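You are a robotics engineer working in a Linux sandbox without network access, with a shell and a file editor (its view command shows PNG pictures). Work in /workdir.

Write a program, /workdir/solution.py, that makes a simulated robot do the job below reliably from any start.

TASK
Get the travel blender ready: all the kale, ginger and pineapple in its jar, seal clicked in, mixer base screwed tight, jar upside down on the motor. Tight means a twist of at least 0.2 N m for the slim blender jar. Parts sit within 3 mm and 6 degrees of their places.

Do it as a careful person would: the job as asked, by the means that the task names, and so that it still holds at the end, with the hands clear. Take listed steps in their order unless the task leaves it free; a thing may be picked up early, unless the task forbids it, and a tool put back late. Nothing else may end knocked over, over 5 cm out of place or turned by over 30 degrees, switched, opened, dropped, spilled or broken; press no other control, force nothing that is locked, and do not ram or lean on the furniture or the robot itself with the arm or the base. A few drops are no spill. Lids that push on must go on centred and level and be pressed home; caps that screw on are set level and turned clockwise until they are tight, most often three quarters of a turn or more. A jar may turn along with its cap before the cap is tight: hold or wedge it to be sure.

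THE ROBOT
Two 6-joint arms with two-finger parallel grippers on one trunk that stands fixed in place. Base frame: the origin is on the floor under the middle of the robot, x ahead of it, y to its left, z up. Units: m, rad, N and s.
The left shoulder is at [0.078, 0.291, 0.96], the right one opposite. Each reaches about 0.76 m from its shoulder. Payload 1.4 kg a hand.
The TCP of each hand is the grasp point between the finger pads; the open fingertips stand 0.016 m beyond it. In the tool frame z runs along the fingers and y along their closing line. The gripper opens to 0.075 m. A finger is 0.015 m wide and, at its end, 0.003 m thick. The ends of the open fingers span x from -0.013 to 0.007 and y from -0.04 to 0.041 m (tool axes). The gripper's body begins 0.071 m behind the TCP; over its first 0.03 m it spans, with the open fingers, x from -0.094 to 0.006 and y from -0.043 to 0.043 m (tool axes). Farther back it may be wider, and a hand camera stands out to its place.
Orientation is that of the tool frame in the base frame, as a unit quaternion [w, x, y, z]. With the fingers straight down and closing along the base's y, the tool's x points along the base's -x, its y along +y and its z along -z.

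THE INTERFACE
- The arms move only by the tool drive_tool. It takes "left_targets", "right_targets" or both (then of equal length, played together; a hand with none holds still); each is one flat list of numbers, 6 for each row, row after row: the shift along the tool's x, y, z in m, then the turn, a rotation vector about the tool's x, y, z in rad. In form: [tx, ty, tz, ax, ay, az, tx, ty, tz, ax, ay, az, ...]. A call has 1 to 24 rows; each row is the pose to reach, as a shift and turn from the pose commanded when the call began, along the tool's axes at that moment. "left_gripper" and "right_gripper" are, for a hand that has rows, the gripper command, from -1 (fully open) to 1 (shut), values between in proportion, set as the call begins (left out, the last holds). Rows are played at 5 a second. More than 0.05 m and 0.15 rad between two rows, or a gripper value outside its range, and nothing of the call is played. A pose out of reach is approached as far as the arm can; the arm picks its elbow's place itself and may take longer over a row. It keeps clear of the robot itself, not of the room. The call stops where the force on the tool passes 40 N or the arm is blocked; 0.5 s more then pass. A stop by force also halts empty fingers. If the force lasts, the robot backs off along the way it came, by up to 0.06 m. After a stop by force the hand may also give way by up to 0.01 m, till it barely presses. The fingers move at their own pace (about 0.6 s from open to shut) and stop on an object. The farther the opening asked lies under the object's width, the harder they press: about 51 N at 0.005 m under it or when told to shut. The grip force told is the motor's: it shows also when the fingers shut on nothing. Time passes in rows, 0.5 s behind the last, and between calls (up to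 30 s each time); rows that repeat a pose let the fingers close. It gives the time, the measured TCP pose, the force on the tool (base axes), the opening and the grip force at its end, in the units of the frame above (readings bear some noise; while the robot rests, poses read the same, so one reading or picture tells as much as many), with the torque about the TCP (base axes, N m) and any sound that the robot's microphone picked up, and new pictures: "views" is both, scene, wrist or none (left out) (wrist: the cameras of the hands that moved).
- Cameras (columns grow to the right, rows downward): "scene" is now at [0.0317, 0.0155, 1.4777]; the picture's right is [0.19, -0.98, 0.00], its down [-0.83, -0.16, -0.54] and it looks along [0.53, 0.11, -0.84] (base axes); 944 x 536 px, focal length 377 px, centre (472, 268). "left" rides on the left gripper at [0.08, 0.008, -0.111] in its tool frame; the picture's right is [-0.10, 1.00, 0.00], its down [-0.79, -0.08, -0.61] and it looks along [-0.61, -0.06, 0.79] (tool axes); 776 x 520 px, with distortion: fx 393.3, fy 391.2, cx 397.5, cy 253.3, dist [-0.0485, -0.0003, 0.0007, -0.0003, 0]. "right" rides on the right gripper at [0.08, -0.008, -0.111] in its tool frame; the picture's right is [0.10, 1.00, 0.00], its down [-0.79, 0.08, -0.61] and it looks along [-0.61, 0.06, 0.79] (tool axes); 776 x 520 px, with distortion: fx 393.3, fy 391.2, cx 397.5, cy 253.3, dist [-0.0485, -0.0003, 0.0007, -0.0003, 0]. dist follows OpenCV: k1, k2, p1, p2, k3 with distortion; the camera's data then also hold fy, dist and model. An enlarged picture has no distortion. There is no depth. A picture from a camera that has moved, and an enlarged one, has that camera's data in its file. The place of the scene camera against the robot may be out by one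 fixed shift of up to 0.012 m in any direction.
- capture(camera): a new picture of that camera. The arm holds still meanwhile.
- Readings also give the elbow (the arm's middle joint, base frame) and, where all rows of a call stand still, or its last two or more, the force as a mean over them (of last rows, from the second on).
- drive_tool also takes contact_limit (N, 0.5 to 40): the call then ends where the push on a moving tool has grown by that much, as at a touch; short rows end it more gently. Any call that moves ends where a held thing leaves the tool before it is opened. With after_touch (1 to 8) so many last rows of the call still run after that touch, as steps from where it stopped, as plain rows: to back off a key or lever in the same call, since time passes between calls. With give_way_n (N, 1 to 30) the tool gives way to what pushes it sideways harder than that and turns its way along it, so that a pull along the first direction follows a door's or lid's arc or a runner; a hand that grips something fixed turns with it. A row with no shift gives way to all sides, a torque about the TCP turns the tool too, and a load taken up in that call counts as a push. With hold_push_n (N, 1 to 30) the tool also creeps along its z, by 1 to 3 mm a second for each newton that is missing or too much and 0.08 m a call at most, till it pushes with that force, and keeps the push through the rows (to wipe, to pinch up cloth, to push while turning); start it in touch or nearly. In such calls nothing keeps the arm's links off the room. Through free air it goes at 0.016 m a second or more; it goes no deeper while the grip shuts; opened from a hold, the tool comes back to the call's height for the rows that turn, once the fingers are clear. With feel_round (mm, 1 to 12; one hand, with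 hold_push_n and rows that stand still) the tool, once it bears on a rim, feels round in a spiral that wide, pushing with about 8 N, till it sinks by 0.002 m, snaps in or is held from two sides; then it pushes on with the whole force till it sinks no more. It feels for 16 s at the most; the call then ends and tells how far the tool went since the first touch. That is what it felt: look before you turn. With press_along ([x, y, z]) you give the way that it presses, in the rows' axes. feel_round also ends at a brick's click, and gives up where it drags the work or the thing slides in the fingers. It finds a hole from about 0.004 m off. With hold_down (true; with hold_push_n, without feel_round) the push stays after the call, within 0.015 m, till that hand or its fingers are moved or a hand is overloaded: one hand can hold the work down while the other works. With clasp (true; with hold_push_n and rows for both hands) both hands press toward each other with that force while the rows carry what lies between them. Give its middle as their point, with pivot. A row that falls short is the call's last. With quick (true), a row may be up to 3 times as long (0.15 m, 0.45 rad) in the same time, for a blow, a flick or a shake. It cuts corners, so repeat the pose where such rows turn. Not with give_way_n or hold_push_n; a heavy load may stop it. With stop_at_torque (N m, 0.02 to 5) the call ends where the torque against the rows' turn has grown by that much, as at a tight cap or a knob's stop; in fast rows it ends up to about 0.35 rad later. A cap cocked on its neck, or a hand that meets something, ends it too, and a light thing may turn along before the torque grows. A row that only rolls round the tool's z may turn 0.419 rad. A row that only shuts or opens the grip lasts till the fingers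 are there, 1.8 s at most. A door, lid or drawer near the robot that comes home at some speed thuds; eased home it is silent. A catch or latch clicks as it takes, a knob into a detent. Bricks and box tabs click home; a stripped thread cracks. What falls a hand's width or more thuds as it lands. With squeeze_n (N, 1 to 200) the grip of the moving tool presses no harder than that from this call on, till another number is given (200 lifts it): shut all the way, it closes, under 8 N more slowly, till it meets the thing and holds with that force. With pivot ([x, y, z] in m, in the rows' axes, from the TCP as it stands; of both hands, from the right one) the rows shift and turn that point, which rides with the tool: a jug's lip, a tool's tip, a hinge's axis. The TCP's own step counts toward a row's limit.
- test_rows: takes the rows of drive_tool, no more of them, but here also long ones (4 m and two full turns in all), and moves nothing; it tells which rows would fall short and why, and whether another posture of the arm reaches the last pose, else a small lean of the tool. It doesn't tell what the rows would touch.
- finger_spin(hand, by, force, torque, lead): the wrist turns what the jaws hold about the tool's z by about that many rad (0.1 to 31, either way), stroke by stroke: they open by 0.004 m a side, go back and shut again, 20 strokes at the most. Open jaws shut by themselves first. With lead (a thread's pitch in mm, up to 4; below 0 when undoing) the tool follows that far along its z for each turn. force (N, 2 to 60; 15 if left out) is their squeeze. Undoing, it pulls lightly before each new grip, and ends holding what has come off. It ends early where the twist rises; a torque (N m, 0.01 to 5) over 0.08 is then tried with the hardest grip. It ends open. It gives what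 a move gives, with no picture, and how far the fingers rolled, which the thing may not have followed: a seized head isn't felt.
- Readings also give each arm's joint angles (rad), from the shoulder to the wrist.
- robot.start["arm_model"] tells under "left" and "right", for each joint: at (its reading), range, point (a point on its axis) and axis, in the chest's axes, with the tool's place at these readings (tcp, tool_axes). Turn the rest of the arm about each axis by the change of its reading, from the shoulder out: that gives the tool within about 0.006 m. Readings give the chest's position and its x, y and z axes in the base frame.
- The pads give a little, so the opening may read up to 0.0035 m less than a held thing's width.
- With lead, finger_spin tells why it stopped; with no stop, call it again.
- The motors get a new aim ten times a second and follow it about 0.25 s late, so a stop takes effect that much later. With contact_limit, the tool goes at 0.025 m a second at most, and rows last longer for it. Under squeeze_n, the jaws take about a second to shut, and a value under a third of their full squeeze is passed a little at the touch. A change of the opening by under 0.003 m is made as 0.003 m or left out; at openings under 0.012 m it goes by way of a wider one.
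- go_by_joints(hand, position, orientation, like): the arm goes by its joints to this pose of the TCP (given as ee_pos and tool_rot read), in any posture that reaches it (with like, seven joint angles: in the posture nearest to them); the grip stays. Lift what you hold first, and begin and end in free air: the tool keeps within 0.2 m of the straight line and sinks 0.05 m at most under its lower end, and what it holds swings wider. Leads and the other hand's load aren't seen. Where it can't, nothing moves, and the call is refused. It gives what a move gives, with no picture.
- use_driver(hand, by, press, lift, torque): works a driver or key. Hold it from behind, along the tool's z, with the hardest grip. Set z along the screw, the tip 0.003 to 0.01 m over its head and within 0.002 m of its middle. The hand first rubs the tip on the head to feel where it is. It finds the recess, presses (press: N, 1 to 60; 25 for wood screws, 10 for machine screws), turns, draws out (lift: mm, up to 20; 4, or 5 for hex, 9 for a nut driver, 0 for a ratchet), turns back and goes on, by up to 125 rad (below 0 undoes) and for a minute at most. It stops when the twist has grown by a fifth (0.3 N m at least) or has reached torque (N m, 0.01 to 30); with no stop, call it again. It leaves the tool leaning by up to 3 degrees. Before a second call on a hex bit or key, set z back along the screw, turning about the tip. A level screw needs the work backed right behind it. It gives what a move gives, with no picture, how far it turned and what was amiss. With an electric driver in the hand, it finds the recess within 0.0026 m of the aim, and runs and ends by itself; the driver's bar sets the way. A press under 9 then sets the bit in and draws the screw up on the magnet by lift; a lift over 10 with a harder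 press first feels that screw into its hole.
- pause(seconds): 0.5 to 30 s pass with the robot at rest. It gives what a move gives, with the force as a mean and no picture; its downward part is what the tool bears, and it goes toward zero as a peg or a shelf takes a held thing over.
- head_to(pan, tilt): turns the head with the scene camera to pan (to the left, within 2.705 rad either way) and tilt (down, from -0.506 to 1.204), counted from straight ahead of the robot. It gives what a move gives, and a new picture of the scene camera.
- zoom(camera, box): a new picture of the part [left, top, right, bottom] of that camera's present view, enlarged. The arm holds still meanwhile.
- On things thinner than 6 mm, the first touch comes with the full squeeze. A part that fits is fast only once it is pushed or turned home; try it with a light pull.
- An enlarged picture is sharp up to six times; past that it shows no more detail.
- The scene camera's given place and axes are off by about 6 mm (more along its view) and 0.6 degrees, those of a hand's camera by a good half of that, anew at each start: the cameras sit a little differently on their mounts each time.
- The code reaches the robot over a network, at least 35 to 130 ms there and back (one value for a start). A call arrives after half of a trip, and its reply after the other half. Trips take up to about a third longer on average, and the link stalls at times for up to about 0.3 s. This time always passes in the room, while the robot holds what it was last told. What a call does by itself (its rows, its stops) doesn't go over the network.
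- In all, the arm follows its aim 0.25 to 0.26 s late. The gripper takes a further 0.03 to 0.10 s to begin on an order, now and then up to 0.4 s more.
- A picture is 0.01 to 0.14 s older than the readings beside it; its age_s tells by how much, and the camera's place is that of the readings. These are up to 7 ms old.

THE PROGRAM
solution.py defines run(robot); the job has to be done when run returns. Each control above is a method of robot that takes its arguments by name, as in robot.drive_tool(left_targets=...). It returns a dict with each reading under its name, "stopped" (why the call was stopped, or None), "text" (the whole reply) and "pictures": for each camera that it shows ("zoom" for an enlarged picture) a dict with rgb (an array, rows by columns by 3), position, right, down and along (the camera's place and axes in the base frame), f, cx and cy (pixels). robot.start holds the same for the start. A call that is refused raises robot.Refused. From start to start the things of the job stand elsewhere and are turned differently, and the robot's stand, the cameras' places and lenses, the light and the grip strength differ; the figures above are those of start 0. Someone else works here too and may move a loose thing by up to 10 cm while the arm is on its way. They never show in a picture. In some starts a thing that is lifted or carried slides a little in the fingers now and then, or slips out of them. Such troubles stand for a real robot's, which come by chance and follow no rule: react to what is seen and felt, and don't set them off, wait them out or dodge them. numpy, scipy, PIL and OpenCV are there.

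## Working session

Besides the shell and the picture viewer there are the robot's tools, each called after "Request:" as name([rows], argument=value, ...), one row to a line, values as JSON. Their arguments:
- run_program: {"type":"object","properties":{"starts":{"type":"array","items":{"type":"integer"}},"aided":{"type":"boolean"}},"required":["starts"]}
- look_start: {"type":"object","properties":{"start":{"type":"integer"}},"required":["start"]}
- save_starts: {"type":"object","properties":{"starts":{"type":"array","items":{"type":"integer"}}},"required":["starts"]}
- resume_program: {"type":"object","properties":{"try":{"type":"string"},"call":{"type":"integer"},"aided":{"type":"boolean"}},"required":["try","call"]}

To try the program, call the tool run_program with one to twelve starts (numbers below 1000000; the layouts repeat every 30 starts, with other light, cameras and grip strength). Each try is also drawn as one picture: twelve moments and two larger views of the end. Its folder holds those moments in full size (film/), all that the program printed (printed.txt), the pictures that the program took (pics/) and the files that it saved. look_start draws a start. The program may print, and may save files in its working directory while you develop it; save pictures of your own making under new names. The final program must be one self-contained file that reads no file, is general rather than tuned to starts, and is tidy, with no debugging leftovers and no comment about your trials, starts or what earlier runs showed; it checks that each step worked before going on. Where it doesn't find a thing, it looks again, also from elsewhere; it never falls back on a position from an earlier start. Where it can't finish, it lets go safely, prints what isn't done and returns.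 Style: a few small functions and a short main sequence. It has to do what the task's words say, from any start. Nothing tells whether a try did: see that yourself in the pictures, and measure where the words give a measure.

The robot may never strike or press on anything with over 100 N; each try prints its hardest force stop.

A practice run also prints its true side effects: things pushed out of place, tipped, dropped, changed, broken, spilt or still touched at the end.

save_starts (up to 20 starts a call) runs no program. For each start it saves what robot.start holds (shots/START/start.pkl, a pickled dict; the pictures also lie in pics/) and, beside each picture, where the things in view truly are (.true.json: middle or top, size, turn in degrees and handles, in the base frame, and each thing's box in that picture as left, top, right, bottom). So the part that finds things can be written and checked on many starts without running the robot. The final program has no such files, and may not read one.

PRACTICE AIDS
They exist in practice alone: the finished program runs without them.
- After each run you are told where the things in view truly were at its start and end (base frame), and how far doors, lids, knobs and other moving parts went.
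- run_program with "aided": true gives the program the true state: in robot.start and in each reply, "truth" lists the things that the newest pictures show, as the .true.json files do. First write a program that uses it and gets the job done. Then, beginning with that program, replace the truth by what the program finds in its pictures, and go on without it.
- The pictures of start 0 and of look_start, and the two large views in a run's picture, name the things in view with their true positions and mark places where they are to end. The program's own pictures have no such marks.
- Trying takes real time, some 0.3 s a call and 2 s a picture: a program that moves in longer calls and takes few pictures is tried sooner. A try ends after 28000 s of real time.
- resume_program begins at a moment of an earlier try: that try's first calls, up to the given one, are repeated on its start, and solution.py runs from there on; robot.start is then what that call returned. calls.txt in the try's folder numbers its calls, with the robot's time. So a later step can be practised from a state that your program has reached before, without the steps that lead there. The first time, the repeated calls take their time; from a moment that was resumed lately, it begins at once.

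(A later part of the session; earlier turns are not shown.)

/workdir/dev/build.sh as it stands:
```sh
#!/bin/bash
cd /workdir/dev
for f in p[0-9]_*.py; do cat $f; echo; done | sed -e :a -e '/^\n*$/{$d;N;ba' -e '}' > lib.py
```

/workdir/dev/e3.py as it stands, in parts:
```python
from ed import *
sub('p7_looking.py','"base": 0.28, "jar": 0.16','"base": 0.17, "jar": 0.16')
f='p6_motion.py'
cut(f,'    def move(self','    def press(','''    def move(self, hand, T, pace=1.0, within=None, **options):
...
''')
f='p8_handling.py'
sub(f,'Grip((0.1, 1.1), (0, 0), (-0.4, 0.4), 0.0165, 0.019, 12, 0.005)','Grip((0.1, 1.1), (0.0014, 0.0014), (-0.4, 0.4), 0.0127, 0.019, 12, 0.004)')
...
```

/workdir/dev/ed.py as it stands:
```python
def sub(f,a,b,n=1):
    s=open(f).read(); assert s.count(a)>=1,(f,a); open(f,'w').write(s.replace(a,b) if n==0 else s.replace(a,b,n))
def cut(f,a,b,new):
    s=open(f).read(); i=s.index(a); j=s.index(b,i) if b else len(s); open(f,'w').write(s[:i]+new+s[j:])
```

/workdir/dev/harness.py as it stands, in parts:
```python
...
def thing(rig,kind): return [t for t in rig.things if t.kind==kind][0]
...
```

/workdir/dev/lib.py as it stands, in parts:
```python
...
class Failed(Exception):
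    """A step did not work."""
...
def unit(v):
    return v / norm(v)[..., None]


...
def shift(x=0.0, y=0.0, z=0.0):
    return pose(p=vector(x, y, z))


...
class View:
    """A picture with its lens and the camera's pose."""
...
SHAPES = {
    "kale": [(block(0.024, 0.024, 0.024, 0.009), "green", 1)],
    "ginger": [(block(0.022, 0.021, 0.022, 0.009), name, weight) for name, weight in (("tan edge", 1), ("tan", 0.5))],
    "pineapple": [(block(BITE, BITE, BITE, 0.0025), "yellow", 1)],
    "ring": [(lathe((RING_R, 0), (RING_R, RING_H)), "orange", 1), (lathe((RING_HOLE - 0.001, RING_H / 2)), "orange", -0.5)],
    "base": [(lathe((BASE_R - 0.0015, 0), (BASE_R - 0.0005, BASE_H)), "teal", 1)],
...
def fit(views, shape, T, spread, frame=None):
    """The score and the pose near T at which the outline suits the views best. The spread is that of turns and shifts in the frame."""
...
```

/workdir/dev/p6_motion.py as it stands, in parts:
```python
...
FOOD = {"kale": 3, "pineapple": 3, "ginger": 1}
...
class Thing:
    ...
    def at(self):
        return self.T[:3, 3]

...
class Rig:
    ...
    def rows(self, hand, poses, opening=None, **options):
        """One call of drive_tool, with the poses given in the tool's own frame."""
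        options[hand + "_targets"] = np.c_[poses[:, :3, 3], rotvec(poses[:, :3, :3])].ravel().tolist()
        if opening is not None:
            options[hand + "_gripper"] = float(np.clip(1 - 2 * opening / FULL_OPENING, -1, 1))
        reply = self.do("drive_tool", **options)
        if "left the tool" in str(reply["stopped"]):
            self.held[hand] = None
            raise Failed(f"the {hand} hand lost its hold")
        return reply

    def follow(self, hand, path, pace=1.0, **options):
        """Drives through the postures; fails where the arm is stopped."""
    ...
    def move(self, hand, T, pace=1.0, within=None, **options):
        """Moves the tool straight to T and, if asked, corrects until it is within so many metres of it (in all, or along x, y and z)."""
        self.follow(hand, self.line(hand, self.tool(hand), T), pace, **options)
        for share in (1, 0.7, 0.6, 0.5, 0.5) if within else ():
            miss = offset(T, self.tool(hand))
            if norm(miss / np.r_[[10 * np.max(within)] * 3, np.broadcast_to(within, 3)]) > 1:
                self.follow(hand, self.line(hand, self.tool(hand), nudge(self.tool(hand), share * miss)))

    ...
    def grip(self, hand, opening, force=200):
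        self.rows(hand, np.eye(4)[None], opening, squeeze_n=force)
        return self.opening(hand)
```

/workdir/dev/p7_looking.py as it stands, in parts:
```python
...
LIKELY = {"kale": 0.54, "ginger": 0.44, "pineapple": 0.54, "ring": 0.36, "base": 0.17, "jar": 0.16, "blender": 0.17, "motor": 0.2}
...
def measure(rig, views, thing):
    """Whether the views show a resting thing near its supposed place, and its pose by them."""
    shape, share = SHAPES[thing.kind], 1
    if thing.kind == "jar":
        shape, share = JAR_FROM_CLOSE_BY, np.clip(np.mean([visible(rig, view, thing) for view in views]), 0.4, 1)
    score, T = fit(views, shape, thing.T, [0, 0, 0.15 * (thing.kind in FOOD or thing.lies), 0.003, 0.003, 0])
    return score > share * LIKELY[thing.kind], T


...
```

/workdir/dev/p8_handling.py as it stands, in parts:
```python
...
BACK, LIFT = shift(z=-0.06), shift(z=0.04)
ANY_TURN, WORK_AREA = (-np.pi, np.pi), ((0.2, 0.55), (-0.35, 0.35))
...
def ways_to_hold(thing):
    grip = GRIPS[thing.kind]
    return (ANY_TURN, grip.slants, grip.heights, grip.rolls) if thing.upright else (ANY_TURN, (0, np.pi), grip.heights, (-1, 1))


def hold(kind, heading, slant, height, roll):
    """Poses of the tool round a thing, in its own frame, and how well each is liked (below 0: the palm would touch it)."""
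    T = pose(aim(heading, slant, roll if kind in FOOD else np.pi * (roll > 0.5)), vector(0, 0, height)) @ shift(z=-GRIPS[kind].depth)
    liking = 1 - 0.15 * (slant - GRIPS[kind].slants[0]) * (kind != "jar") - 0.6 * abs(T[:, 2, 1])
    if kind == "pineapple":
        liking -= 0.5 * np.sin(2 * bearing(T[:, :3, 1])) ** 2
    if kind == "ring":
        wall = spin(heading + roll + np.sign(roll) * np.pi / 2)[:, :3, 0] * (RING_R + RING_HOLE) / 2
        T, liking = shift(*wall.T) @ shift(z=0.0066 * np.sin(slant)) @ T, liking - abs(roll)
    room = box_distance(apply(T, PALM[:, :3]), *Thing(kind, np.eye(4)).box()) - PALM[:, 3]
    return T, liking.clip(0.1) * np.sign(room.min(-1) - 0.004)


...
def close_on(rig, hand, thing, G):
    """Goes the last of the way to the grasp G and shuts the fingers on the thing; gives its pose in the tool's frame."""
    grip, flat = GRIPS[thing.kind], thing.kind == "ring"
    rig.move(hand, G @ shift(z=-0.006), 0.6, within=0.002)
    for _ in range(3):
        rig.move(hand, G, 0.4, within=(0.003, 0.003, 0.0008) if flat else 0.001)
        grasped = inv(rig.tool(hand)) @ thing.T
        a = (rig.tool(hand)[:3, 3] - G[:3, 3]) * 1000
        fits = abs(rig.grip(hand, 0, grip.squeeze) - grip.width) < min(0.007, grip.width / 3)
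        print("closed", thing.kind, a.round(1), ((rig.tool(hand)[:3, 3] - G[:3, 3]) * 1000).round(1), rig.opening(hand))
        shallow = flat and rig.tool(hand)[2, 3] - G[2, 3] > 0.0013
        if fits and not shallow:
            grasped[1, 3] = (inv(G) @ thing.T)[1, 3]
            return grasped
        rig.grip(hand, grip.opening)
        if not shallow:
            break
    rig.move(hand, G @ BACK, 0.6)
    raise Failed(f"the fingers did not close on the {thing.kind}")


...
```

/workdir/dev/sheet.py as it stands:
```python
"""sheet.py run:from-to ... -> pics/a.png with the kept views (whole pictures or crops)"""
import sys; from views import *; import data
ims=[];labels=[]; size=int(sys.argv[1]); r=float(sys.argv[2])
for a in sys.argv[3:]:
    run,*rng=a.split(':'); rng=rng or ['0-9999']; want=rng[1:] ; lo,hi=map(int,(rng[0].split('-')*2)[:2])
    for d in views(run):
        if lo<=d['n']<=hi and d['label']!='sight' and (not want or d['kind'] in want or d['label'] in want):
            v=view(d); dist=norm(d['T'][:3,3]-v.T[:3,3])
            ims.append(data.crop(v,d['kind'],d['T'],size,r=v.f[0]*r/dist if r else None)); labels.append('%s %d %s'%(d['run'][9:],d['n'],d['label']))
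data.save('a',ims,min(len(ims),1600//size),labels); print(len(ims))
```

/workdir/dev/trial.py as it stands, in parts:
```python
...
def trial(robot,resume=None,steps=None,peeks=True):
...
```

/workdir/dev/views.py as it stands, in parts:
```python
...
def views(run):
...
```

```bash
cd /workdir/dev && cat p5_calibration.py p2_views.py && cat ../solution.py | head -60 && cat ringlog.sh
```

```text
# ---------------------------------------------------------------- calibration by the grain of the table

SLACK = np.repeat([0.003, 0.0007], 3)
HEAD_SPREAD = np.repeat([0.008, 0.006], 3)
ARM_SPREAD = np.r_[0.008, 0.01, 0.01, 0.05, 0.05, 0.05, np.repeat([0.004, 0.0025, 0.004], 3), 0.01, 0.003, 0.003]
TIP_CORNERS = np.array([[0.005, -0.0396, 0.016], [0.005, 0.0396, 0.016]])


def patterns(views, poses, ground, bare, scales):
    """The grain on the ground as each view shows it, and where both see bare wood."""
    for view, T in zip(views, poses):
        bare = bare & (view.sample("wood", ground, T) > 0.99)
    return *(grain(view.sample("light", ground, T), bare, *scales) for view, T in zip(views, poses)), bare


def align_roughly(view, head, guesses, ground, bare):
    """The guess of the camera's pose that suits the head camera's map best, shifted along the table to fit."""
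    ground, bare, margin = ground[::2, ::2], bare[::2, ::2], 14
    mapped = np.pad(patterns([head], [head.T], ground, bare, (1, 4))[0], margin)
    found = []
    for T in guesses:
        seen, mask = patterns([view], [T], ground, bare, (1, 4))
        scores = cv2.matchTemplate(mapped, seen, cv2.TM_CCORR) / np.sqrt(mask.sum() + 1)
        steps = np.subtract(np.unravel_index(scores.argmax(), scores.shape), margin)
        found.append((scores.max(), shift(*steps * 2 * MAP_STEP) @ T))
    return max(found, key=lambda f: f[0])[1]


def align(view, head, T, ground, bare):
    """The poses of both cameras at which their pictures of the grain agree, the weights of that finding, and its quality."""
    poses, stiffness = np.array([T, head.T]), np.diag(np.repeat([100, 300, 400, 600], 3))
    for scales in [(3, 9)] * 3 + [(2, 6)] * 3 + [(1.1, 4)] * 6:
        a, b, mask = patterns([view, head], poses, ground, bare, scales)
        a, b = (p / np.sqrt(blur(p * p, 9) + 1e-3) for p in (a, b))
        likeness = blur(a * b, 9)
        used = grow(mask, -1) & (likeness > 0)
        gx, gy = (g[used] for g in np.gradient((a + b) / 2, MAP_STEP))
        columns = []
        for sign, pose_ in zip((1, -1), poses):
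            ray = ground[used] - pose_[:3, 3]
            slope = sign * vector(gx, gy, -(gx * ray[:, 0] + gy * ray[:, 1]) / ray[:, 2])
            columns += [np.cross(ray, slope), slope]
        weight = (likeness / np.sqrt(1 + (a - b) ** 2))[used, None] / 4
        J, miss = np.hstack(columns) * weight, (a - b)[used] * weight[:, 0]
        poses = nudge(poses, 1.5 * np.linalg.solve(J.T @ J + stiffness ** 2, J.T @ miss).reshape(2, 6))
    weights = np.linalg.qr(np.r_[np.c_[J[:, :6], J], np.eye(18)[:6] / SLACK[:, None], np.zeros((12, 18))], mode="r")[6:, 6:]
    return poses, weights, np.sum(likeness[mask]) / (mask.sum() + 1500)


def find_fingertips(views, mount):
    """The rays to the open fingers' outermost corners, which are dark in all the pictures."""
    light, lens = np.percentile([view.map("light") for view in views], 70, 0), views[0]
    tips = []
    for u, v in np.int32(lens.project(TIP_CORNERS, mount)):
        patch = cv2.resize(np.exp(light[v - 25:v + 25, u - 25:u + 25]), None, fx=4, fy=4)
        rows, columns = np.nonzero(largest(patch < np.percentile(patch, [3, 70]).mean()))
        end = rows < rows.min() + 12
        tips.append(np.array([columns[end].mean(), rows[end].mean() - 7]) / 4 + (u - 25.375, v - 25.375))
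    return cv2.undistortPoints((np.array(tips)[:, None] - lens.centre) / lens.f, np.eye(3), lens.dist)[:, 0]


class Calibration:
    """The errors of the head camera's place and, for each arm, of its joints, its camera's mount and its stand."""

    def __init__(self, head, mounts):
        self.nominal_head, self.mounts, self.matches = head, mounts, {hand: [] for hand in SIDE}
        self.fingertips = {}
        self.spread = np.r_[HEAD_SPREAD, ARM_SPREAD, ARM_SPREAD]
        self.x = self.prior = 0 * self.spread
        self.covariance = np.diag(self.spread ** 2)

    def errors(self, hand, x=None):
        joint, mount, stand = np.reshape((self.x if x is None else x)[6:], (2, 3, 6))[int(hand == "right")]
        return joint, twist(mount), twist(stand, np.array([0.06, 0.3 * SIDE[hand], 0.96]))

    def head(self, x=None):
        return nudge(self.nominal_head, (self.x if x is None else x)[:6])

    def links(self, hand, q, x=None):
        joint, _, stand = self.errors(hand, x)
        return [stand @ link for link in chain(hand, q + joint)]

    def camera(self, hand, q, x=None):
        return self.links(hand, q, x)[-1] @ self.mounts[hand] @ self.errors(hand, x)[1]

    def joints(self, hand, T):
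        """The joint readings at which the tool is truly at T, and the least margin to a joint's limit."""
        joint, _, stand = self.errors(hand)
        q, stretch = joints(hand, inv(stand) @ T)
        q = q - joint
        return q, np.minimum(np.minimum(q - LOW, HIGH - q).min(-1), stretch)

    def misfit(self, x):
        misses = [(x - self.prior) / self.spread]
        for hand in SIDE:
            if self.matches[hand]:
                q, poses, weights = map(np.array, zip(*self.matches[hand]))
                miss = np.einsum("nij,nj->ni", weights, np.c_[offset(self.camera(hand, q, x), poses[:, 0]), offset(self.head(x), poses[:, 1])])
                misses.append((miss / (1 + np.sum(miss ** 2, 1, keepdims=True) / 25) ** 0.25).ravel())
        for hand, rays in self.fingertips.items():
            tips = apply(inv(self.mounts[hand] @ self.errors(hand, x)[1]), TIP_CORNERS)
            misses.append((tips[:, :2] / tips[:, 2:] - rays).ravel() / 0.0018)
        return np.concatenate(misses)

    def add(self, hand, q, view, head, room):
        """Matches a picture of a hand camera to the head camera's map and, if it fits, learns from it."""
        near = room.bare & (view.sample("wood", room.ground) > 0) & (norm(room.ground - view.T[:3, 3]) < 0.5)
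        if near.sum() < 2000:
            return
        window = tuple(slice(i.min(), i.max()) for i in np.nonzero(grow(near, 12)))
        ground, bare = room.ground[window], room.bare[window]
        draws = RANDOM.multivariate_normal(self.x, self.covariance, (40, 20, 8, 2)[min(len(self.matches[hand]), 3)])
        T = align_roughly(view, head, [view.T] + [self.camera(hand, q, x) for x in draws], ground, bare)
        poses, weights, quality = align(view, head, T, ground, bare)
        if quality > 0.3:
            self.matches[hand].append((q, poses, weights))
            self.adjust()
            return self.matches[hand][-1]

    def adjust(self):
        for _ in range(3):
            miss = self.misfit(self.x)
            J = np.transpose([self.misfit(self.x + step) - miss for step in 1e-6 * np.eye(len(self.x))]) / 1e-6
            self.covariance = inv(J.T @ J)
            self.x = self.x - self.covariance @ J.T @ miss

    def fix_head(self):
        """From now on the head camera's pose stays, so that places once measured stay true."""
        self.prior[:6], self.spread[:6] = self.x[:6], 1e-6

    def matched_camera(self, hand, q, poses, weights):
        """The camera's pose with what one match tells beyond the model."""
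        T = self.camera(hand, q)
        miss = weights @ np.r_[offset(T, poses[0]), offset(self.head(), poses[1])]
        return nudge(T, -SLACK ** 2 * (weights[:, :6].T @ miss))
# ---------------------------------------------------------------- pictures

TABLE = 0.74


def blur(image, sigma):
    return cv2.GaussianBlur(image.astype(np.float32), (0, 0), sigma)


def grow(mask, radius):
    """The mask widened by so many pixels, or narrowed if the radius is below 0."""
    disc = cv2.getStructuringElement(cv2.MORPH_ELLIPSE, (2 * abs(radius) + 1,) * 2)
    return (cv2.dilate if radius > 0 else cv2.erode)(mask.astype(np.uint8), disc) > 0


def grid(low, high, step, z=TABLE):
    """Points that fill a level rectangle; rows run along x and columns along y."""
    return vector(np.arange(low[0], high[0], step)[:, None], np.arange(low[1], high[1], step), z)


def camera_pose(picture):
    return pose(rot(rotvec(np.transpose([picture[axis] for axis in ("right", "down", "along")]))), picture["position"])


def stitch(pictures):
    """One picture of the whole table from the head camera's picture and enlarged parts of it."""
    f, centre = pictures[-1]["f"], pictures[-1]["f"] * np.array([1.05, 0.5])
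    rgb = np.zeros((*np.int32(2 * centre[::-1]), 3), np.uint8)
    for part in pictures:
        k = f / part["f"]
        move = np.c_[k * np.eye(2), centre - 0.5 - k * (np.array([part["cx"], part["cy"]]) - 0.5)]
        cv2.warpAffine(part["rgb"], move, rgb.shape[1::-1], rgb, borderMode=cv2.BORDER_TRANSPARENT)
    return {"rgb": rgb, "f": f, "cx": centre[0], "cy": centre[1]}


def ramp(x, low, high):
    return np.clip((x - low) / (high - low), 0, 1)


def wood_colour(tint, typical):
    """The commonest tint near the typical one."""
    for radius in (0.2, 0.12, 0.08):
        typical = np.median(np.r_[tint[norm((tint - typical) * [1, 1.6]) < radius], [typical] * 300], 0)
    return typical


# Maps that make a material stand out, from log brightness and from yellowness and redness beside the table's wood.
MAPS = {
    "light": lambda light, yellow, red: light,
    "edge": lambda light, yellow, red: light / 0.12,
    "tan edge": lambda light, yellow, red: np.where(grow((abs(yellow) > 0.3) | (abs(red) > 0.17), 2), np.nan, light / 0.15),
    "tan": lambda light, yellow, red: np.where(grow((abs(yellow) > 0.3) | (abs(red) > 0.17), 2), np.nan, yellow / 0.06),
    "dark": lambda light, yellow, red: -light / 0.4,
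    "haze": lambda light, yellow, red: np.where(grow((abs(yellow) > 0.33) | (abs(red) > 0.22), 1), np.nan, -yellow / 0.07),
    "shade": lambda light, yellow, red: np.where(grow((yellow > -0.25) | (abs(red + 0.25) > 0.15) | (light < 4.1), 1), np.nan, -light / 0.1),
    "wood": lambda light, yellow, red: grow((abs(blur(yellow, 1.5)) < 0.16) & (abs(blur(red, 1.5)) < 0.08), -2),
    "grey": lambda light, yellow, red: ramp(yellow, -0.15, -0.35) * ramp(red, -0.45, -0.38),
    "green": lambda light, yellow, red: 2 * ramp(red, -0.05, -0.3) * ramp(yellow, -0.45, -0.3),
    "yellow": lambda light, yellow, red: 2 * ramp(yellow, 0.05, 0.35) * ramp(red, 0.2, 0.08),
    "teal": lambda light, yellow, red: 2 * ramp(red, -0.03, -0.35) * ramp(yellow, -0.1, -0.3),
    "orange": lambda light, yellow, red: 2 * ramp(red, 0.12, 0.45) * ramp(yellow, 0.0, 0.15),
}


class View:
    """A picture with its lens and the camera's pose."""

    def __init__(self, picture, T, wood=(0.54, 0.28)):
        self.T, self.rgb, self.maps = T, picture["rgb"], {}
        self.f = np.float32([picture["f"], picture.get("fy", picture["f"])])
        self.centre = np.float32([picture["cx"], picture["cy"]]) - 0.5
        self.dist = np.float32(picture.get("dist", np.zeros(5)))
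        r, g, b = cv2.split(blur(self.rgb, 0.7) + 6)
        yellow, red = np.log(r * g / b ** 2) / 2, np.log(r / g)
        self.wood = wood_colour(np.c_[yellow[::4, ::4].ravel(), red[::4, ::4].ravel()], wood).tolist()
        self.channels = np.log((r + g + b) / 3), yellow - self.wood[0], red - self.wood[1]

    def map(self, name):
        if name not in self.maps:
            self.maps = dict(list(self.maps.items())[-2:], **{name: np.asarray(MAPS[name](*self.channels), np.float32)})
        return self.maps[name]

    def project(self, points, T=None):
        into = np.float32(inv(self.T if T is None else T))
        x, y, z = (into[:3, :3] @ np.float32(points).reshape(-1, 3).T + into[:3, 3:]).reshape(3, *points.shape[:-1])
        x, y = x / np.maximum(z, 1e-4), y / np.maximum(z, 1e-4)
        if self.dist.any():
            k1, k2, p1, p2, _ = self.dist
            r2 = np.minimum(x * x + y * y, 3)
            k = 1 + k1 * r2 + k2 * r2 * r2 + 2 * p1 * y + 2 * p2 * x
            x, y = k * x + p2 * r2, k * y + p1 * r2
        return np.stack([x * self.f[0] + self.centre[0], y * self.f[1] + self.centre[1]], -1)

    def sample(self, name, points, T=None, outside=0.0):
        """A map's values where a two-dimensional array of points shows."""
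        return cv2.remap(self.map(name), self.project(points, T).clip(-9, 9999), None, cv2.INTER_LINEAR, borderValue=outside)
import sys; sys.path.insert(0,'/workdir/dev')
from harness import *
def run(robot):
    rig,_=restore(robot,'/workdir/runs/048_start181/cal.pkl'); h='right'; ring=rig.the('ring')
    def rate(heading,slant,height,roll):
        H,liking=hold('ring',heading,slant,height,roll); here=ring.T@H
        return rig.comfort(h,[here,here@BACK],0.019,[ring,*rig.all('rest')])*liking,here,heading,slant,roll
    s,G,*w=choose(rate,ANY_TURN,(0.1,1.1),(0.0014,0.0014),(-0.6,-0.5)); print(s,w)
    rig.move(h,G@BACK,within=0.002); v=look(rig,h); print('cam-model',offset(v.T,rig.calibration.camera(h,rig.q(h)))*1000)
    G=confirm(rig,h,ring)@G
    def see(l):
        print(l,((rig.tool(h)-G)[:3,3]*1000).round(1),rig.opening(h),rig.state[h+'_force'],rig.state[h+'_wrist_torque'])
        shot(wristzoom(rig,h,ring.at,0.035),l); t=rig.robot.truth; print('    ',t['seal ring']['centre'],t['seal ring']['tilt'],t['drying rest']['centre'])
    rig.move(h,shift(z=0.012)@G,0.6,within=0.002); see('above'); v=look(rig,h); print('cam-model',offset(v.T,rig.calibration.camera(h,rig.q(h)))*1000)
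    rig.move(h,shift(z=0.005)@G,0.4); see('5')
    rig.move(h,G,0.4); see('0')
    rig.move(h,G,0.4,within=(0.003,0.003,0.0008)); see('0 again'); shot(headzoom(rig,ring.at-[0.06,0.02,0],0.09),'head')
    rig.grip(h,0,12); see('shut')
for r in /workdir/runs/$1_*; do echo == ${r##*/}; awk '/lay_seal/{f=1} f' $r/log.txt | grep -E "closed ring|close_on.*ring|move the ring|hold moved|drive_tool.*stopped|!" | head -${2:-10}| sed 's/  */ /g; s/the commanded.*//; s/^\[ *\([0-9]*\) [0-9]*s\]/\1/; s/close_on.*z\[/z[/' | cut -c1-110; done
```

```bash
cd /workdir/dev && cat views.py | head -30; cat > /tmp/t3.py <<'EOF'
import sys; sys.path.insert(0,'/workdir/dev')
from harness import *
import glob,gc
def load(f):
    with open(f,'rb') as h:
        while True:
            try: yield pickle.load(h)
            except EOFError: return
for d in sorted(glob.glob('/workdir/runs/04[3-8]_*')):
    if not os.path.exists(d+'/views.pkl'): continue
    for r in load(d+'/views.pkl'):
        if r['kind']=='ring' and r['label']=='confirm':
            rgb=cv2.imdecode(r['png'],1)
            v=View(dict(rgb=rgb,f=r['f'][0],fy=r['f'][1],cx=r['centre'][0]+.5,cy=r['centre'][1]+.5,dist=r['dist']),r['cam'],r['wood'])
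            T=r['T']; s2,T2=fit([v],SHAPES['ring'],T,[0,0,0,.003,.003,0]); out=[]
            ray=unit(T[:3,3]-v.T[:3,3]); h=unit(ray*[1,1,0])
            for k in range(2):
                s3,T3=fit([v],SHAPES['ring'],T,[0,0,0,.003,.003,.002]); dd=(T3-T)[:3,3]*1000
                out.append('%.2f far %.1f z %.1f'%(s3,dd@h,dd[2]))
            print(d[-12:],r['n'],'elev %.2f'%np.arcsin(-ray[2]),'s %.2f'%s2,out)
    gc.collect()
EOF
python3 /tmp/t3.py
```

```text
import pickle,glob,cv2,numpy as np
from lib import *
def views(run):
    out=[]
    for r in sorted(glob.glob('/workdir/runs/'+run)):
        try: f=open(r+'/views.pkl','rb')
        except FileNotFoundError: continue
        while True:
            try: d=pickle.load(f)
            except EOFError: break
            d['run']=r.split('/')[-1]; out.append(d)
    return out
def rgb(d): return cv2.imdecode(d['png'],1)
def view(d): return View(dict(rgb=rgb(d),f=d['f'][0],fy=d['f'][1],cx=d['centre'][0]+.5,cy=d['centre'][1]+.5,dist=d['dist']),d['cam'],d['wood'])
043_start150 263 elev 0.27 s 0.81 ['0.84 far 4.2 z -1.2', '0.84 far 4.0 z -1.2']
043_start151 237 elev 0.20 s 0.81 ['0.85 far 4.8 z -1.0', '0.85 far 4.9 z -1.0']
043_start152 251 elev 0.84 s 0.81 ['0.82 far 0.7 z -0.8', '0.82 far 0.8 z -0.8']
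043_start153 239 elev 0.35 s 0.81 ['0.85 far 4.2 z -1.7', '0.85 far 4.3 z -1.7']
043_start154 297 elev 0.29 s 0.80 ['0.83 far 3.4 z -1.1', '0.83 far 3.3 z -1.1']
043_start155 242 elev 0.95 s 0.86 ['0.86 far 0.1 z -0.1', '0.86 far 0.1 z -0.1']
043_start157 226 elev 0.39 s 0.80 ['0.82 far 2.8 z -1.2', '0.82 far 3.0 z -1.3']
043_start158 230 elev 0.26 s 0.79 ['0.83 far 4.1 z -1.1', '0.83 far 3.9 z -1.1']
043_start158 251 elev 0.30 s 0.80 ['0.82 far 3.2 z -1.0', '0.82 far 3.3 z -1.1']
043_start158 275 elev 0.33 s 0.13 ['0.13 far -0.8 z -0.2', '0.13 far -0.8 z -0.2']
043_start158 285 elev 0.33 s 0.13 ['0.13 far -0.4 z 0.0', '0.13 far -0.2 z -0.0']
043_start158 295 elev 0.35 s 0.14 ['0.14 far -0.2 z 0.1', '0.14 far 0.4 z -0.1']
043_start158 305 elev 0.37 s 0.11 ['0.11 far -0.8 z 0.1', '0.11 far -0.9 z 0.1']
043_start158 315 elev 0.33 s 0.14 ['0.14 far -1.4 z 0.3', '0.14 far -0.8 z 0.2']
043_start158 325 elev 0.36 s 0.10 ['0.10 far -2.2 z -1.5', '0.10 far -2.4 z -1.4']
043_start159 249 elev 0.52 s 0.81 ['0.85 far 3.3 z -2.0', '0.85 far 2.9 z -1.7']
046_start133 60 elev 0.93 s 0.85 ['0.85 far 0.6 z -0.8', '0.85 far 0.6 z -0.9']
046_start140 82 elev 0.89 s 0.85 ['0.86 far 0.8 z -1.1', '0.86 far 0.8 z -1.1']
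046_start142 60 elev 0.85 s 0.85 ['0.86 far 0.5 z -0.6', '0.86 far 0.4 z -0.4']
046_start144 60 elev 0.96 s 0.85 ['0.85 far -0.1 z 0.2', '0.85 far -0.2 z 0.3']
046_start151 60 elev 0.20 s 0.83 ['0.87 far 5.3 z -1.1', '0.87 far 5.2 z -1.1']
046_start151 135 elev 0.17 s 0.79 ['0.81 far 4.2 z -0.7', '0.81 far 4.0 z -0.7']
046_start154 83 elev 0.31 s 0.82 ['0.84 far 3.2 z -1.1', '0.84 far 3.2 z -1.1']
046_start157 60 elev 0.40 s 0.80 ['0.82 far 2.7 z -1.2', '0.82 far 2.8 z -1.3']
046_start158 72 elev 0.25 s 0.80 ['0.83 far 3.8 z -1.0', '0.83 far 3.9 z -1.0']
048_start133 60 elev 0.99 s 0.85 ['0.85 far 0.5 z -0.7', '0.85 far 0.5 z -0.8']
048_start133 77 elev 0.95 s 0.87 ['0.88 far 0.9 z -1.3', '0.88 far 0.8 z -1.2']
048_start150 83 elev 0.30 s 0.80 ['0.83 far 3.8 z -1.2', '0.83 far 4.2 z -1.3']
048_start151 60 elev 0.21 s 0.83 ['0.86 far 4.5 z -1.0', '0.86 far 4.2 z -0.9']
048_start151 94 elev 0.44 s 0.80 ['0.82 far 2.6 z -1.2', '0.82 far 2.3 z -1.1']
048_start164 105 elev 0.37 s 0.81 ['0.82 far 2.0 z -0.9', '0.82 far 2.0 z -0.9']
048_start171 60 elev 0.25 s 0.82 ['0.85 far 3.8 z -1.0', '0.85 far 4.3 z -1.1']
048_start181 60 elev 0.20 s 0.79 ['0.85 far 5.7 z -1.2', '0.85 far 5.9 z -1.3']
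048_start181 81 elev 0.18 s 0.77 ['0.85 far 6.6 z -1.4', '0.85 far 6.8 z -1.4']
048_start181 105 elev 0.31 s 0.75 ['0.83 far 5.7 z -2.0', '0.82 far 5.2 z -1.8']
```

```bash
cd /workdir/dev && cat > /tmp/e1.py <<'EOF'
from ed import *
sub('p7_looking.py','''    score, T = fit(views, shape, thing.T, [0, 0, 0.15 * (thing.kind in FOOD or thing.lies), 0.003, 0.003, 0])
    return score > share * LIKELY[thing.kind], T''','''    score, T = fit(views, shape, thing.T, [0, 0, 0.15 * (thing.kind in FOOD or thing.lies), 0.003, 0.003, 0.002 * (thing.kind == "ring")])
    return score > share * LIKELY[thing.kind], shift(z=thing.at[2] - T[2, 3]) @ T''')
sub('p6_motion.py','''        if "left the tool" in str(reply["stopped"]):
            self.held[hand] = None
            raise Failed(f"the {hand} hand lost its hold")
        return reply''','''        if "left the tool" in str(reply["stopped"]):
            if self.held[hand]:
                self.held[hand] = None
                raise Failed(f"the {hand} hand lost its hold")
            reply["stopped"] = None
        return reply''')
sub('p8_handling.py','''    rig.move(hand, G @ BACK, 0.6)
    raise Failed(f"the fingers did not close on the {thing.kind}")''','''    rig.move(hand, LIFT @ G if flat else G @ BACK, 0.6)
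    raise Failed(f"the fingers did not close on the {thing.kind}")''')
sub('p8_handling.py','''roll if kind in FOOD else np.pi * (roll > 0.5))''','''roll if kind in FOOD else np.pi * (roll > 1))''')
sub('p8_handling.py','''(ANY_TURN, (0, np.pi), grip.heights, (-1, 1))''','''(ANY_TURN, (0, np.pi), grip.heights, (0, 2))''')
EOF
PYTHONPATH=. python3 /tmp/e1.py && ./build.sh && cat > ../solution.py <<'EOF'
import sys; sys.path.insert(0,'/workdir/dev')
from trial import *
def run(robot):
    lib.fill_jar=lib.screw_base=lib.mount=lambda rig:None
    trial(robot)
EOF
grep -n "left the tool" /workdir/runs/048_start151/log.txt | head -3
```

```text
47:[126 196s]       [126] drive_tool {'squeeze_n': 5, 'right_gripper': -0.30666666666666687} -> stopped in row 1 (right hand): the held thing left the tool; the commanded pose is now the measured one stopped in row 1 (right hand): the held thing left the tool; the commanded pose is now the measured one
```

Request:
run_program(starts=[151,181,211,241,171,154], aided=true)

```text
start 151: the program ran to its end; ended at 270 s after 164 calls; force stops 0; side effects: none; picture: runs/050_start151/film.png
truly, at the start (base frame, m): small mixer base middle [0.476, -0.107, 0.758], turned -106.0 degrees; pineapple cube middle [0.281, 0.048, 0.752], turned -73.0 degrees; pineapple cube middle [0.462, 0.0, 0.752], turned -144.0 degrees; pineapple cube middle [0.535, 0.245, 0.752], turned 115.0 degrees; ginger nub middle [0.464, 0.261, 0.751], turned -83.0 degrees; kale wad middle [0.422, 0.088, 0.752], turned 57.0 degrees; kale wad middle [0.357, 0.022, 0.752], turned 75.0 degrees; kale wad middle [0.441, 0.314, 0.752], turned 129.0 degrees; seal ring middle [0.735, -0.055, 0.757], turned -45.0 degrees; slim blender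 jar middle [0.609, 0.024, 0.817], turned 110.0 degrees; ginger shot pack middle [0.244, 0.477, 0.758], turned 43.0 degrees; green mailer right lid wing middle [0.151, 0.541, 0.741], turned to 0.0 degrees (shut 90.0, open 0.0); green mailer lid middle [0.083, 0.606, 0.741], turned to -0.0 degrees (shut 90.0, open 0.0); green mailer tuck flap middle [0.134, 0.657, 0.741], turned to 0.0 degrees (shut 90.0, open 0.0); green mailer back wall middle [0.03, 0.553, 0.741], turned to -0.0 degrees (shut 90.0, open 0.0); leaflet middle [0.257, 0.78, 0.873], turned -45.0 degrees
truly, at the end (base frame, m): small mixer base middle [0.476, -0.107, 0.758], turned -106.0 degrees; pineapple cube middle [0.281, 0.048, 0.752], turned -73.0 degrees; pineapple cube middle [0.462, 0.0, 0.752], turned -144.0 degrees; pineapple cube middle [0.535, 0.245, 0.752], turned 115.0 degrees; ginger nub middle [0.464, 0.261, 0.751], turned -83.0 degrees; kale wad middle [0.422, 0.088, 0.752], turned 57.0 degrees; kale wad middle [0.357, 0.022, 0.752], turned 75.0 degrees; kale wad middle [0.441, 0.314, 0.752], turned 129.0 degrees; seal ring middle [0.715, -0.057, 0.757], turned -42.0 degrees; slim blender jar middle [0.609, 0.024, 0.817], turned 110.0 degrees
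truly, parts that move: green mailer right lid wing turns from 90 (shut) to 0 (open) degrees: 0 at the start, 0 to 0 on the way, 0 at the end; green mailer lid turns from 90 (shut) to 0 (open) degrees: -0 at the start, -0 to -0 on the way, -0 at the end; green mailer tuck flap turns from 90 (shut) to 0 (open) degrees: 0 at the start, 0 to 0 on the way, 0 at the end; green mailer back wall turns from 90 (shut) to 0 (open) degrees: -0 at the start, -0 to -0 on the way, -0 at the end
  ! close_on call 72 the fingers did not close on the ring
  ! close_on call 99 the fingers did not close on the ring
  ! grasp call 110 the ring is not where it was seen
  ! grasp call 120 the ring is not where it was seen
  ! grasp call 130 the ring is not where it was seen
  ! grasp call 141 the ring is not where it was seen
  ! grasp call 152 the ring is not where it was seen
  ! grasp call 162 the ring is not where it was seen
Not done: clicking the seal in, screwing the base tight, setting the jar on the motor.
cpu 59 rss 338 MB

start 181: the program ran to its end; ended at 290 s after 197 calls; force stops 0; side effects: none; picture: runs/050_start181/film.png
truly, at the start (base frame, m): small mixer base middle [0.476, -0.107, 0.758], turned -106.0 degrees; pineapple cube middle [0.281, 0.048, 0.752], turned -73.0 degrees; pineapple cube middle [0.462, 0.0, 0.752], turned -144.0 degrees; pineapple cube middle [0.535, 0.245, 0.752], turned 115.0 degrees; ginger nub middle [0.464, 0.261, 0.751], turned -83.0 degrees; kale wad middle [0.422, 0.088, 0.752], turned 57.0 degrees; kale wad middle [0.357, 0.022, 0.752], turned 75.0 degrees; kale wad middle [0.441, 0.314, 0.752], turned 129.0 degrees; seal ring middle [0.735, -0.055, 0.757], turned -45.0 degrees; slim blender jar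 middle [0.609, 0.024, 0.817], turned 110.0 degrees; ginger shot pack middle [0.244, 0.477, 0.758], turned 43.0 degrees; green mailer right lid wing middle [0.151, 0.541, 0.741], turned to 0.0 degrees (shut 90.0, open 0.0); green mailer lid middle [0.083, 0.606, 0.741], turned to -0.0 degrees (shut 90.0, open 0.0); green mailer tuck flap middle [0.134, 0.657, 0.741], turned to 0.0 degrees (shut 90.0, open 0.0); green mailer back wall middle [0.03, 0.553, 0.741], turned to -0.0 degrees (shut 90.0, open 0.0); leaflet middle [0.257, 0.78, 0.873], turned -45.0 degrees
truly, at the end (base frame, m): small mixer base middle [0.476, -0.107, 0.758], turned -106.0 degrees; pineapple cube middle [0.281, 0.048, 0.752], turned -73.0 degrees; pineapple cube middle [0.462, 0.0, 0.752], turned -144.0 degrees; pineapple cube middle [0.535, 0.245, 0.752], turned 115.0 degrees; ginger nub middle [0.464, 0.261, 0.751], turned -83.0 degrees; kale wad middle [0.422, 0.088, 0.752], turned 57.0 degrees; kale wad middle [0.357, 0.022, 0.752], turned 75.0 degrees; kale wad middle [0.441, 0.314, 0.752], turned 129.0 degrees; seal ring middle [0.742, -0.047, 0.757], turned -48.0 degrees; slim blender jar middle [0.609, 0.024, 0.817], turned 110.0 degrees
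truly, parts that move: green mailer right lid wing turns from 90 (shut) to 0 (open) degrees: 0 at the start, 0 to 0 on the way, 0 at the end; green mailer lid turns from 90 (shut) to 0 (open) degrees: -0 at the start, -0 to -0 on the way, -0 at the end; green mailer tuck flap turns from 90 (shut) to 0 (open) degrees: 0 at the start, 0 to 0 on the way, 0 at the end; green mailer back wall turns from 90 (shut) to 0 (open) degrees: -0 at the start, -0 to -0 on the way, -0 at the end
  ! close_on call 73 the fingers did not close on the ring
  ! close_on call 95 the fingers did not close on the ring
  ! close_on call 115 the fingers did not close on the ring
  ! close_on call 130 the right arm cannot reach
  ! close_on call 154 the fingers did not close on the ring
  ! close_on call 182 the fingers did not close on the ring
  ! lay_seal call 190 there is no room to move the ring
  ! lay_seal call 196 there is no room to move the ring
Not done: clicking the seal in, screwing the base tight, setting the jar on the motor.
cpu 55 rss 345 MB

start 211: the program ran to its end; ended at 294 s after 187 calls; force stops 0; side effects: none; picture: runs/050_start211/film.png
truly, at the start (base frame, m): small mixer base middle [0.476, -0.107, 0.758], turned -106.0 degrees; pineapple cube middle [0.281, 0.048, 0.752], turned -73.0 degrees; pineapple cube middle [0.462, 0.0, 0.752], turned -144.0 degrees; pineapple cube middle [0.535, 0.245, 0.752], turned 115.0 degrees; ginger nub middle [0.464, 0.261, 0.751], turned -83.0 degrees; kale wad middle [0.422, 0.088, 0.752], turned 57.0 degrees; kale wad middle [0.357, 0.022, 0.752], turned 75.0 degrees; kale wad middle [0.441, 0.314, 0.752], turned 129.0 degrees; seal ring middle [0.735, -0.055, 0.757], turned -45.0 degrees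; slim blender jar middle [0.609, 0.024, 0.817], turned 110.0 degrees; ginger shot pack middle [0.244, 0.477, 0.758], turned 43.0 degrees; green mailer right lid wing middle [0.151, 0.541, 0.741], turned to 0.0 degrees (shut 90.0, open 0.0); green mailer lid middle [0.083, 0.606, 0.741], turned to -0.0 degrees (shut 90.0, open 0.0); green mailer tuck flap middle [0.134, 0.657, 0.741], turned to 0.0 degrees (shut 90.0, open 0.0); green mailer back wall middle [0.03, 0.553, 0.741], turned to -0.0 degrees (shut 90.0, open 0.0); leaflet middle [0.257, 0.78, 0.873], turned -45.0 degrees
truly, at the end (base frame, m): small mixer base middle [0.473, -0.106, 0.758], turned -108.0 degrees; pineapple cube middle [0.281, 0.048, 0.752], turned -73.0 degrees; pineapple cube middle [0.462, 0.0, 0.752], turned -144.0 degrees; pineapple cube middle [0.535, 0.245, 0.752], turned 115.0 degrees; ginger nub middle [0.464, 0.261, 0.751], turned -83.0 degrees; kale wad middle [0.422, 0.088, 0.752], turned 57.0 degrees; kale wad middle [0.357, 0.022, 0.752], turned 75.0 degrees; kale wad middle [0.441, 0.314, 0.752], turned 129.0 degrees; seal ring middle [0.738, -0.053, 0.757], turned -50.0 degrees; slim blender jar middle [0.609, 0.024, 0.817], turned 110.0 degrees
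truly, parts that move: green mailer right lid wing turns from 90 (shut) to 0 (open) degrees: 0 at the start, 0 to 0 on the way, 0 at the end; green mailer lid turns from 90 (shut) to 0 (open) degrees: -0 at the start, -0 to -0 on the way, -0 at the end; green mailer tuck flap turns from 90 (shut) to 0 (open) degrees: 0 at the start, 0 to 0 on the way, 0 at the end; green mailer back wall turns from 90 (shut) to 0 (open) degrees: -0 at the start, -0 to -0 on the way, -0 at the end
  ! close_on call 72 the fingers did not close on the ring
  ! close_on call 89 the right arm cannot reach
  ! close_on call 107 the right arm cannot reach
  ! close_on call 121 the right arm cannot reach
  ! close_on call 139 the right arm cannot reach
  ! close_on call 155 the right arm cannot reach
  ! close_on call 171 the right arm cannot reach
  ! close_on call 184 the right arm was stopped: stopped in row 1 (right hand): the arm was blocked; the commanded pose is now the measured one
Not done: clicking the seal in, screwing the base tight, setting the jar on the motor.
cpu 57 rss 345 MB

start 241: the program ran to its end; ended at 256 s after 156 calls; force stops 0; side effects: none; picture: runs/050_start241/film.png
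truly, at the start (base frame, m): small mixer base middle [0.476, -0.107, 0.758], turned -106.0 degrees; pineapple cube middle [0.281, 0.048, 0.752], turned -73.0 degrees; pineapple cube middle [0.462, 0.0, 0.752], turned -144.0 degrees; pineapple cube middle [0.535, 0.245, 0.752], turned 115.0 degrees; ginger nub middle [0.464, 0.261, 0.751], turned -83.0 degrees; kale wad middle [0.422, 0.088, 0.752], turned 57.0 degrees; kale wad middle [0.357, 0.022, 0.752], turned 75.0 degrees; kale wad middle [0.441, 0.314, 0.752], turned 129.0 degrees; seal ring middle [0.735, -0.055, 0.757], turned -45.0 degrees; slim blender jar middle [0.609, 0.024, 0.817], turned 110.0 degrees; ginger shot pack middle [0.244, 0.477, 0.758], turned 43.0 degrees; green mailer right lid wing middle [0.151, 0.541, 0.741], turned to 0.0 degrees (shut 90.0, open 0.0); green mailer lid middle [0.083, 0.606, 0.741], turned to -0.0 degrees (shut 90.0, open 0.0); green mailer tuck flap middle [0.134, 0.657, 0.741], turned to 0.0 degrees (shut 90.0, open 0.0); green mailer back wall middle [0.03, 0.553, 0.741], turned to -0.0 degrees (shut 90.0, open 0.0); leaflet middle [0.257, 0.78, 0.873], turned -45.0 degrees
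truly, at the end (base frame, m): small mixer base middle [0.476, -0.107, 0.758], turned -106.0 degrees; pineapple cube middle [0.281, 0.048, 0.752], turned -73.0 degrees; pineapple cube middle [0.462, 0.0, 0.752], turned -144.0 degrees; pineapple cube middle [0.535, 0.245, 0.752], turned 115.0 degrees; ginger nub middle [0.464, 0.261, 0.751], turned -83.0 degrees; kale wad middle [0.422, 0.088, 0.752], turned 57.0 degrees; kale wad middle [0.357, 0.022, 0.752], turned 75.0 degrees; kale wad middle [0.441, 0.314, 0.752], turned 129.0 degrees; seal ring middle [0.709, -0.049, 0.754], turned -34.0 degrees; slim blender jar middle [0.609, 0.024, 0.817], turned 110.0 degrees
truly, parts that move: green mailer right lid wing turns from 90 (shut) to 0 (open) degrees: 0 at the start, 0 to 0 on the way, 0 at the end; green mailer lid turns from 90 (shut) to 0 (open) degrees: -0 at the start, -0 to -0 on the way, -0 at the end; green mailer tuck flap turns from 90 (shut) to 0 (open) degrees: 0 at the start, 0 to 0 on the way, 0 at the end; green mailer back wall turns from 90 (shut) to 0 (open) degrees: -0 at the start, -0 to -0 on the way, -0 at the end
  ! close_on call 65 the right arm cannot reach
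  ! close_on call 80 the right arm cannot reach
  ! close_on call 102 the fingers did not close on the ring
  ! grasp call 113 the ring is not where it was seen
  ! grasp call 123 the ring is not where it was seen
  ! grasp call 133 the ring is not where it was seen
  ! grasp call 143 the ring is not where it was seen
  ! grasp call 153 the ring is not where it was seen
Not done: clicking the seal in, screwing the base tight, setting the jar on the motor.
cpu 57 rss 336 MB

start 171: the program ran to its end; ended at 185 s after 137 calls; force stops 0; side effects: none; picture: runs/050_start171/film.png
truly, at the start (base frame, m): small mixer base middle [0.495, -0.145, 0.758], turned -73.0 degrees; pineapple cube middle [0.369, -0.072, 0.752], turned 154.0 degrees; pineapple cube middle [0.406, 0.24, 0.752], turned 123.0 degrees; pineapple cube middle [0.561, 0.164, 0.752], turned -173.0 degrees; ginger nub middle [0.53, -0.049, 0.751], turned 47.0 degrees; kale wad middle [0.292, 0.317, 0.752], turned -45.0 degrees; kale wad middle [0.425, -0.002, 0.752], turned 177.0 degrees; kale wad middle [0.289, 0.002, 0.752], turned 12.0 degrees; seal ring middle [0.73, -0.124, 0.757], turned -20.0 degrees; slim blender jar middle [0.657, -0.007, 0.817], turned 105.0 degrees; small chopping board middle [0.339, 0.148, 0.746], turned -45.0 degrees; travel blender motor middle [0.548, 0.067, 0.791], turned -45.0 degrees; ginger shot pack middle [0.244, 0.407, 0.758], turned 43.0 degrees
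truly, at the end (base frame, m): small mixer base middle [0.494, -0.145, 0.758], turned -70.0 degrees; pineapple cube middle [0.369, -0.072, 0.752], turned 154.0 degrees; pineapple cube middle [0.406, 0.24, 0.752], turned 123.0 degrees; pineapple cube middle [0.561, 0.164, 0.752], turned -173.0 degrees; ginger nub middle [0.53, -0.049, 0.751], turned 47.0 degrees; kale wad middle [0.292, 0.317, 0.752], turned -45.0 degrees; kale wad middle [0.425, -0.002, 0.752], turned 177.0 degrees; kale wad middle [0.289, 0.002, 0.752], turned 12.0 degrees; seal ring middle [0.494, -0.145, 0.76], turned -54.0 degrees; slim blender jar middle [0.657, -0.007, 0.817], turned 105.0 degrees
cpu 38 rss 338 MB

start 154: the program ran to its end; ended at 230 s after 166 calls; force stops 0; side effects: none; picture: runs/050_start154/film.png
truly, at the start (base frame, m): small mixer base middle [0.538, -0.158, 0.758], turned 85.0 degrees; pineapple cube middle [0.364, -0.053, 0.752], turned -117.0 degrees; pineapple cube middle [0.327, 0.325, 0.752], turned -35.0 degrees; pineapple cube middle [0.453, 0.228, 0.752], turned 82.0 degrees; ginger nub middle [0.691, -0.066, 0.751], turned 128.0 degrees; kale wad middle [0.474, -0.011, 0.752], turned -35.0 degrees; kale wad middle [0.378, 0.266, 0.752], turned -25.0 degrees; kale wad middle [0.287, 0.036, 0.752], turned -34.0 degrees; seal ring middle [0.728, -0.184, 0.757], turned -44.0 degrees; slim blender jar middle [0.637, -0.017, 0.817], turned 163.0 degrees; small chopping board middle [0.339, 0.148, 0.746], turned -45.0 degrees; ginger shot pack middle [0.244, 0.407, 0.758], turned 43.0 degrees; travel blender motor middle [0.548, 0.067, 0.791], turned -45.0 degrees
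truly, at the end (base frame, m): small mixer base middle [0.468, -0.181, 0.758], turned -72.0 degrees; pineapple cube middle [0.364, -0.053, 0.752], turned -117.0 degrees; pineapple cube middle [0.327, 0.325, 0.752], turned -35.0 degrees; pineapple cube middle [0.453, 0.228, 0.752], turned 82.0 degrees; ginger nub middle [0.691, -0.066, 0.751], turned 128.0 degrees; kale wad middle [0.474, -0.011, 0.752], turned -35.0 degrees; kale wad middle [0.378, 0.266, 0.752], turned -25.0 degrees; kale wad middle [0.287, 0.036, 0.752], turned -34.0 degrees; seal ring middle [0.468, -0.181, 0.76], turned -84.0 degrees; slim blender jar middle [0.637, -0.017, 0.817], turned 163.0 degrees
cpu 42 rss 357 MB
```

```bash
cd /workdir/dev && for s in 151 241; do grep -E "closed ring|close_on.*ring|plan move|fit ring|drive_tool.*stopped|!|things" ../runs/050_start$s/log.txt | sed 's/  */ /g; s/the commanded.*//; s/things.*ring@/ring@/; s/ kale.*//' | cut -c1-150 | head -24; done; python3 sheet.py 260 0.06 050_start151:50-125 050_start241:50-115 | tail -1
```

```text
[ 50 84s] ring@[ 0.735 -0.055 0.755] rest@[ 0.735 -0.055 0.74 ]
[ 56 90s] ring@[ 0.735 -0.055 0.755]
[ 56 90s] plan move the ring 0.04
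[ 60 100s] fit ring 0.86 moved [ 0. 0. 0. 3.2 1.4 -0.8] err [ 1. 1. -0.]
[ 60 100s] close_on right ring@[ 0.738 -0.054 0.755] T[ 0.708 -0.047 0.769] z[ 0.74 0.39 -0.55] 
[ 70 113s] closed ring [ 0.9 -0. 4.6] [-2.3 0. -3.4] 0.0
[ 72 115s] ! close_on call 72 the fingers did not close on the ring
[ 80 123s] ring@[ 0.718 -0.057 0.755]
[ 80 123s] plan move the ring 0.32
[ 83 133s] fit ring 0.81 moved [ 0. 0. 0. 3. 1.4 -0.8] err [ 1. 1. -0.]
[ 83 133s] close_on right ring@[ 0.72 -0.057 0.755] T[ 0.695 -0.044 0.769] z[ 0.71 0.4 -0.58] 
[ 93 145s] closed ring [ 0.2 0.1 -0.4] [0.6 0.6 1.7] 0.0
[ 97 150s] closed ring [-0.7 0.4 0.1] [-0.7 0.1 -0.6] 0.0
[ 99 152s] ! close_on call 99 the fingers did not close on the ring
[107 160s] ring@[ 0.714 -0.056 0.755]
[107 160s] plan move the ring 0.39
[110 170s] fit ring 0.23 moved [ 0. 0. 0. -0.4 -0.1 0.1] err [-28. 6. 1.]
[110 170s] ! grasp call 110 the ring is not where it was seen
[117 178s] ring@[ 0.714 -0.056 0.755]
[117 178s] plan move the ring 0.39
[120 188s] fit ring 0.25 moved [ 0. 0. 0. -1. -0.3 0.1] err [24. -5. 1.]
[120 188s] ! grasp call 120 the ring is not where it was seen
[127 196s] ring@[ 0.714 -0.056 0.755]
[127 196s] plan move the ring 0.39
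[ 50 82s] ring@[ 0.734 -0.057 0.755] rest@[ 0.734 -0.057 0.74 ]
[ 56 87s] ring@[ 0.734 -0.057 0.755]
[ 56 87s] plan move the ring 0.11
[ 60 98s] fit ring 0.86 moved [ 0. 0. 0. 5.9 2.2 -1.5] err [ 1. 1. -1.]
[ 60 98s] close_on right ring@[ 0.741 -0.057 0.755] T[ 0.723 -0.081 0.769] z[ 0.81 0.17 -0.57] 
[ 65 105s] ! close_on call 65 the right arm cannot reach
[ 73 114s] ring@[ 0.734 -0.057 0.755]
[ 73 114s] plan move the ring 0.11
[ 76 123s] fit ring 0.86 moved [ 0. 0. 0. 4.5 2.1 -1.1] err [ 3. 2. -1.]
[ 76 123s] close_on right ring@[ 0.743 -0.056 0.755] T[ 0.714 -0.047 0.769] z[ 0.73 0.38 -0.56] 
[ 80 129s] ! close_on call 80 the right arm cannot reach
[ 88 138s] ring@[ 0.734 -0.057 0.755]
[ 88 138s] plan move the ring 0.11
[ 91 148s] fit ring 0.85 moved [ 0. 0. 0. 5.6 3.2 -1.5] err [-1. 1. -1.]
[ 91 148s] close_on right ring@[ 0.739 -0.057 0.755] T[ 0.71 -0.049 0.769] z[ 0.72 0.4 -0.56] 
[100 159s] closed ring [-2.4 -0.1 -5.1] [-3.3 -0.5 -7.8] 0.0
[102 162s] ! close_on call 102 the fingers did not close on the ring
[110 170s] ring@[ 0.704 -0.051 0.755]
[110 170s] plan move the ring 0.68
[113 179s] fit ring 0.23 moved [ 0. 0. 0. -0.9 -0.2 0.2] err [ 0. -12. 4.]
[113 179s] ! grasp call 113 the ring is not where it was seen
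[120 187s] ring@[ 0.704 -0.051 0.755]
[120 187s] plan move the ring 0.68
[123 196s] fit ring 0.22 moved [ 0. 0. 0. -1.1 -0.5 0.2] err [ 5. -10. 4.]
8
```

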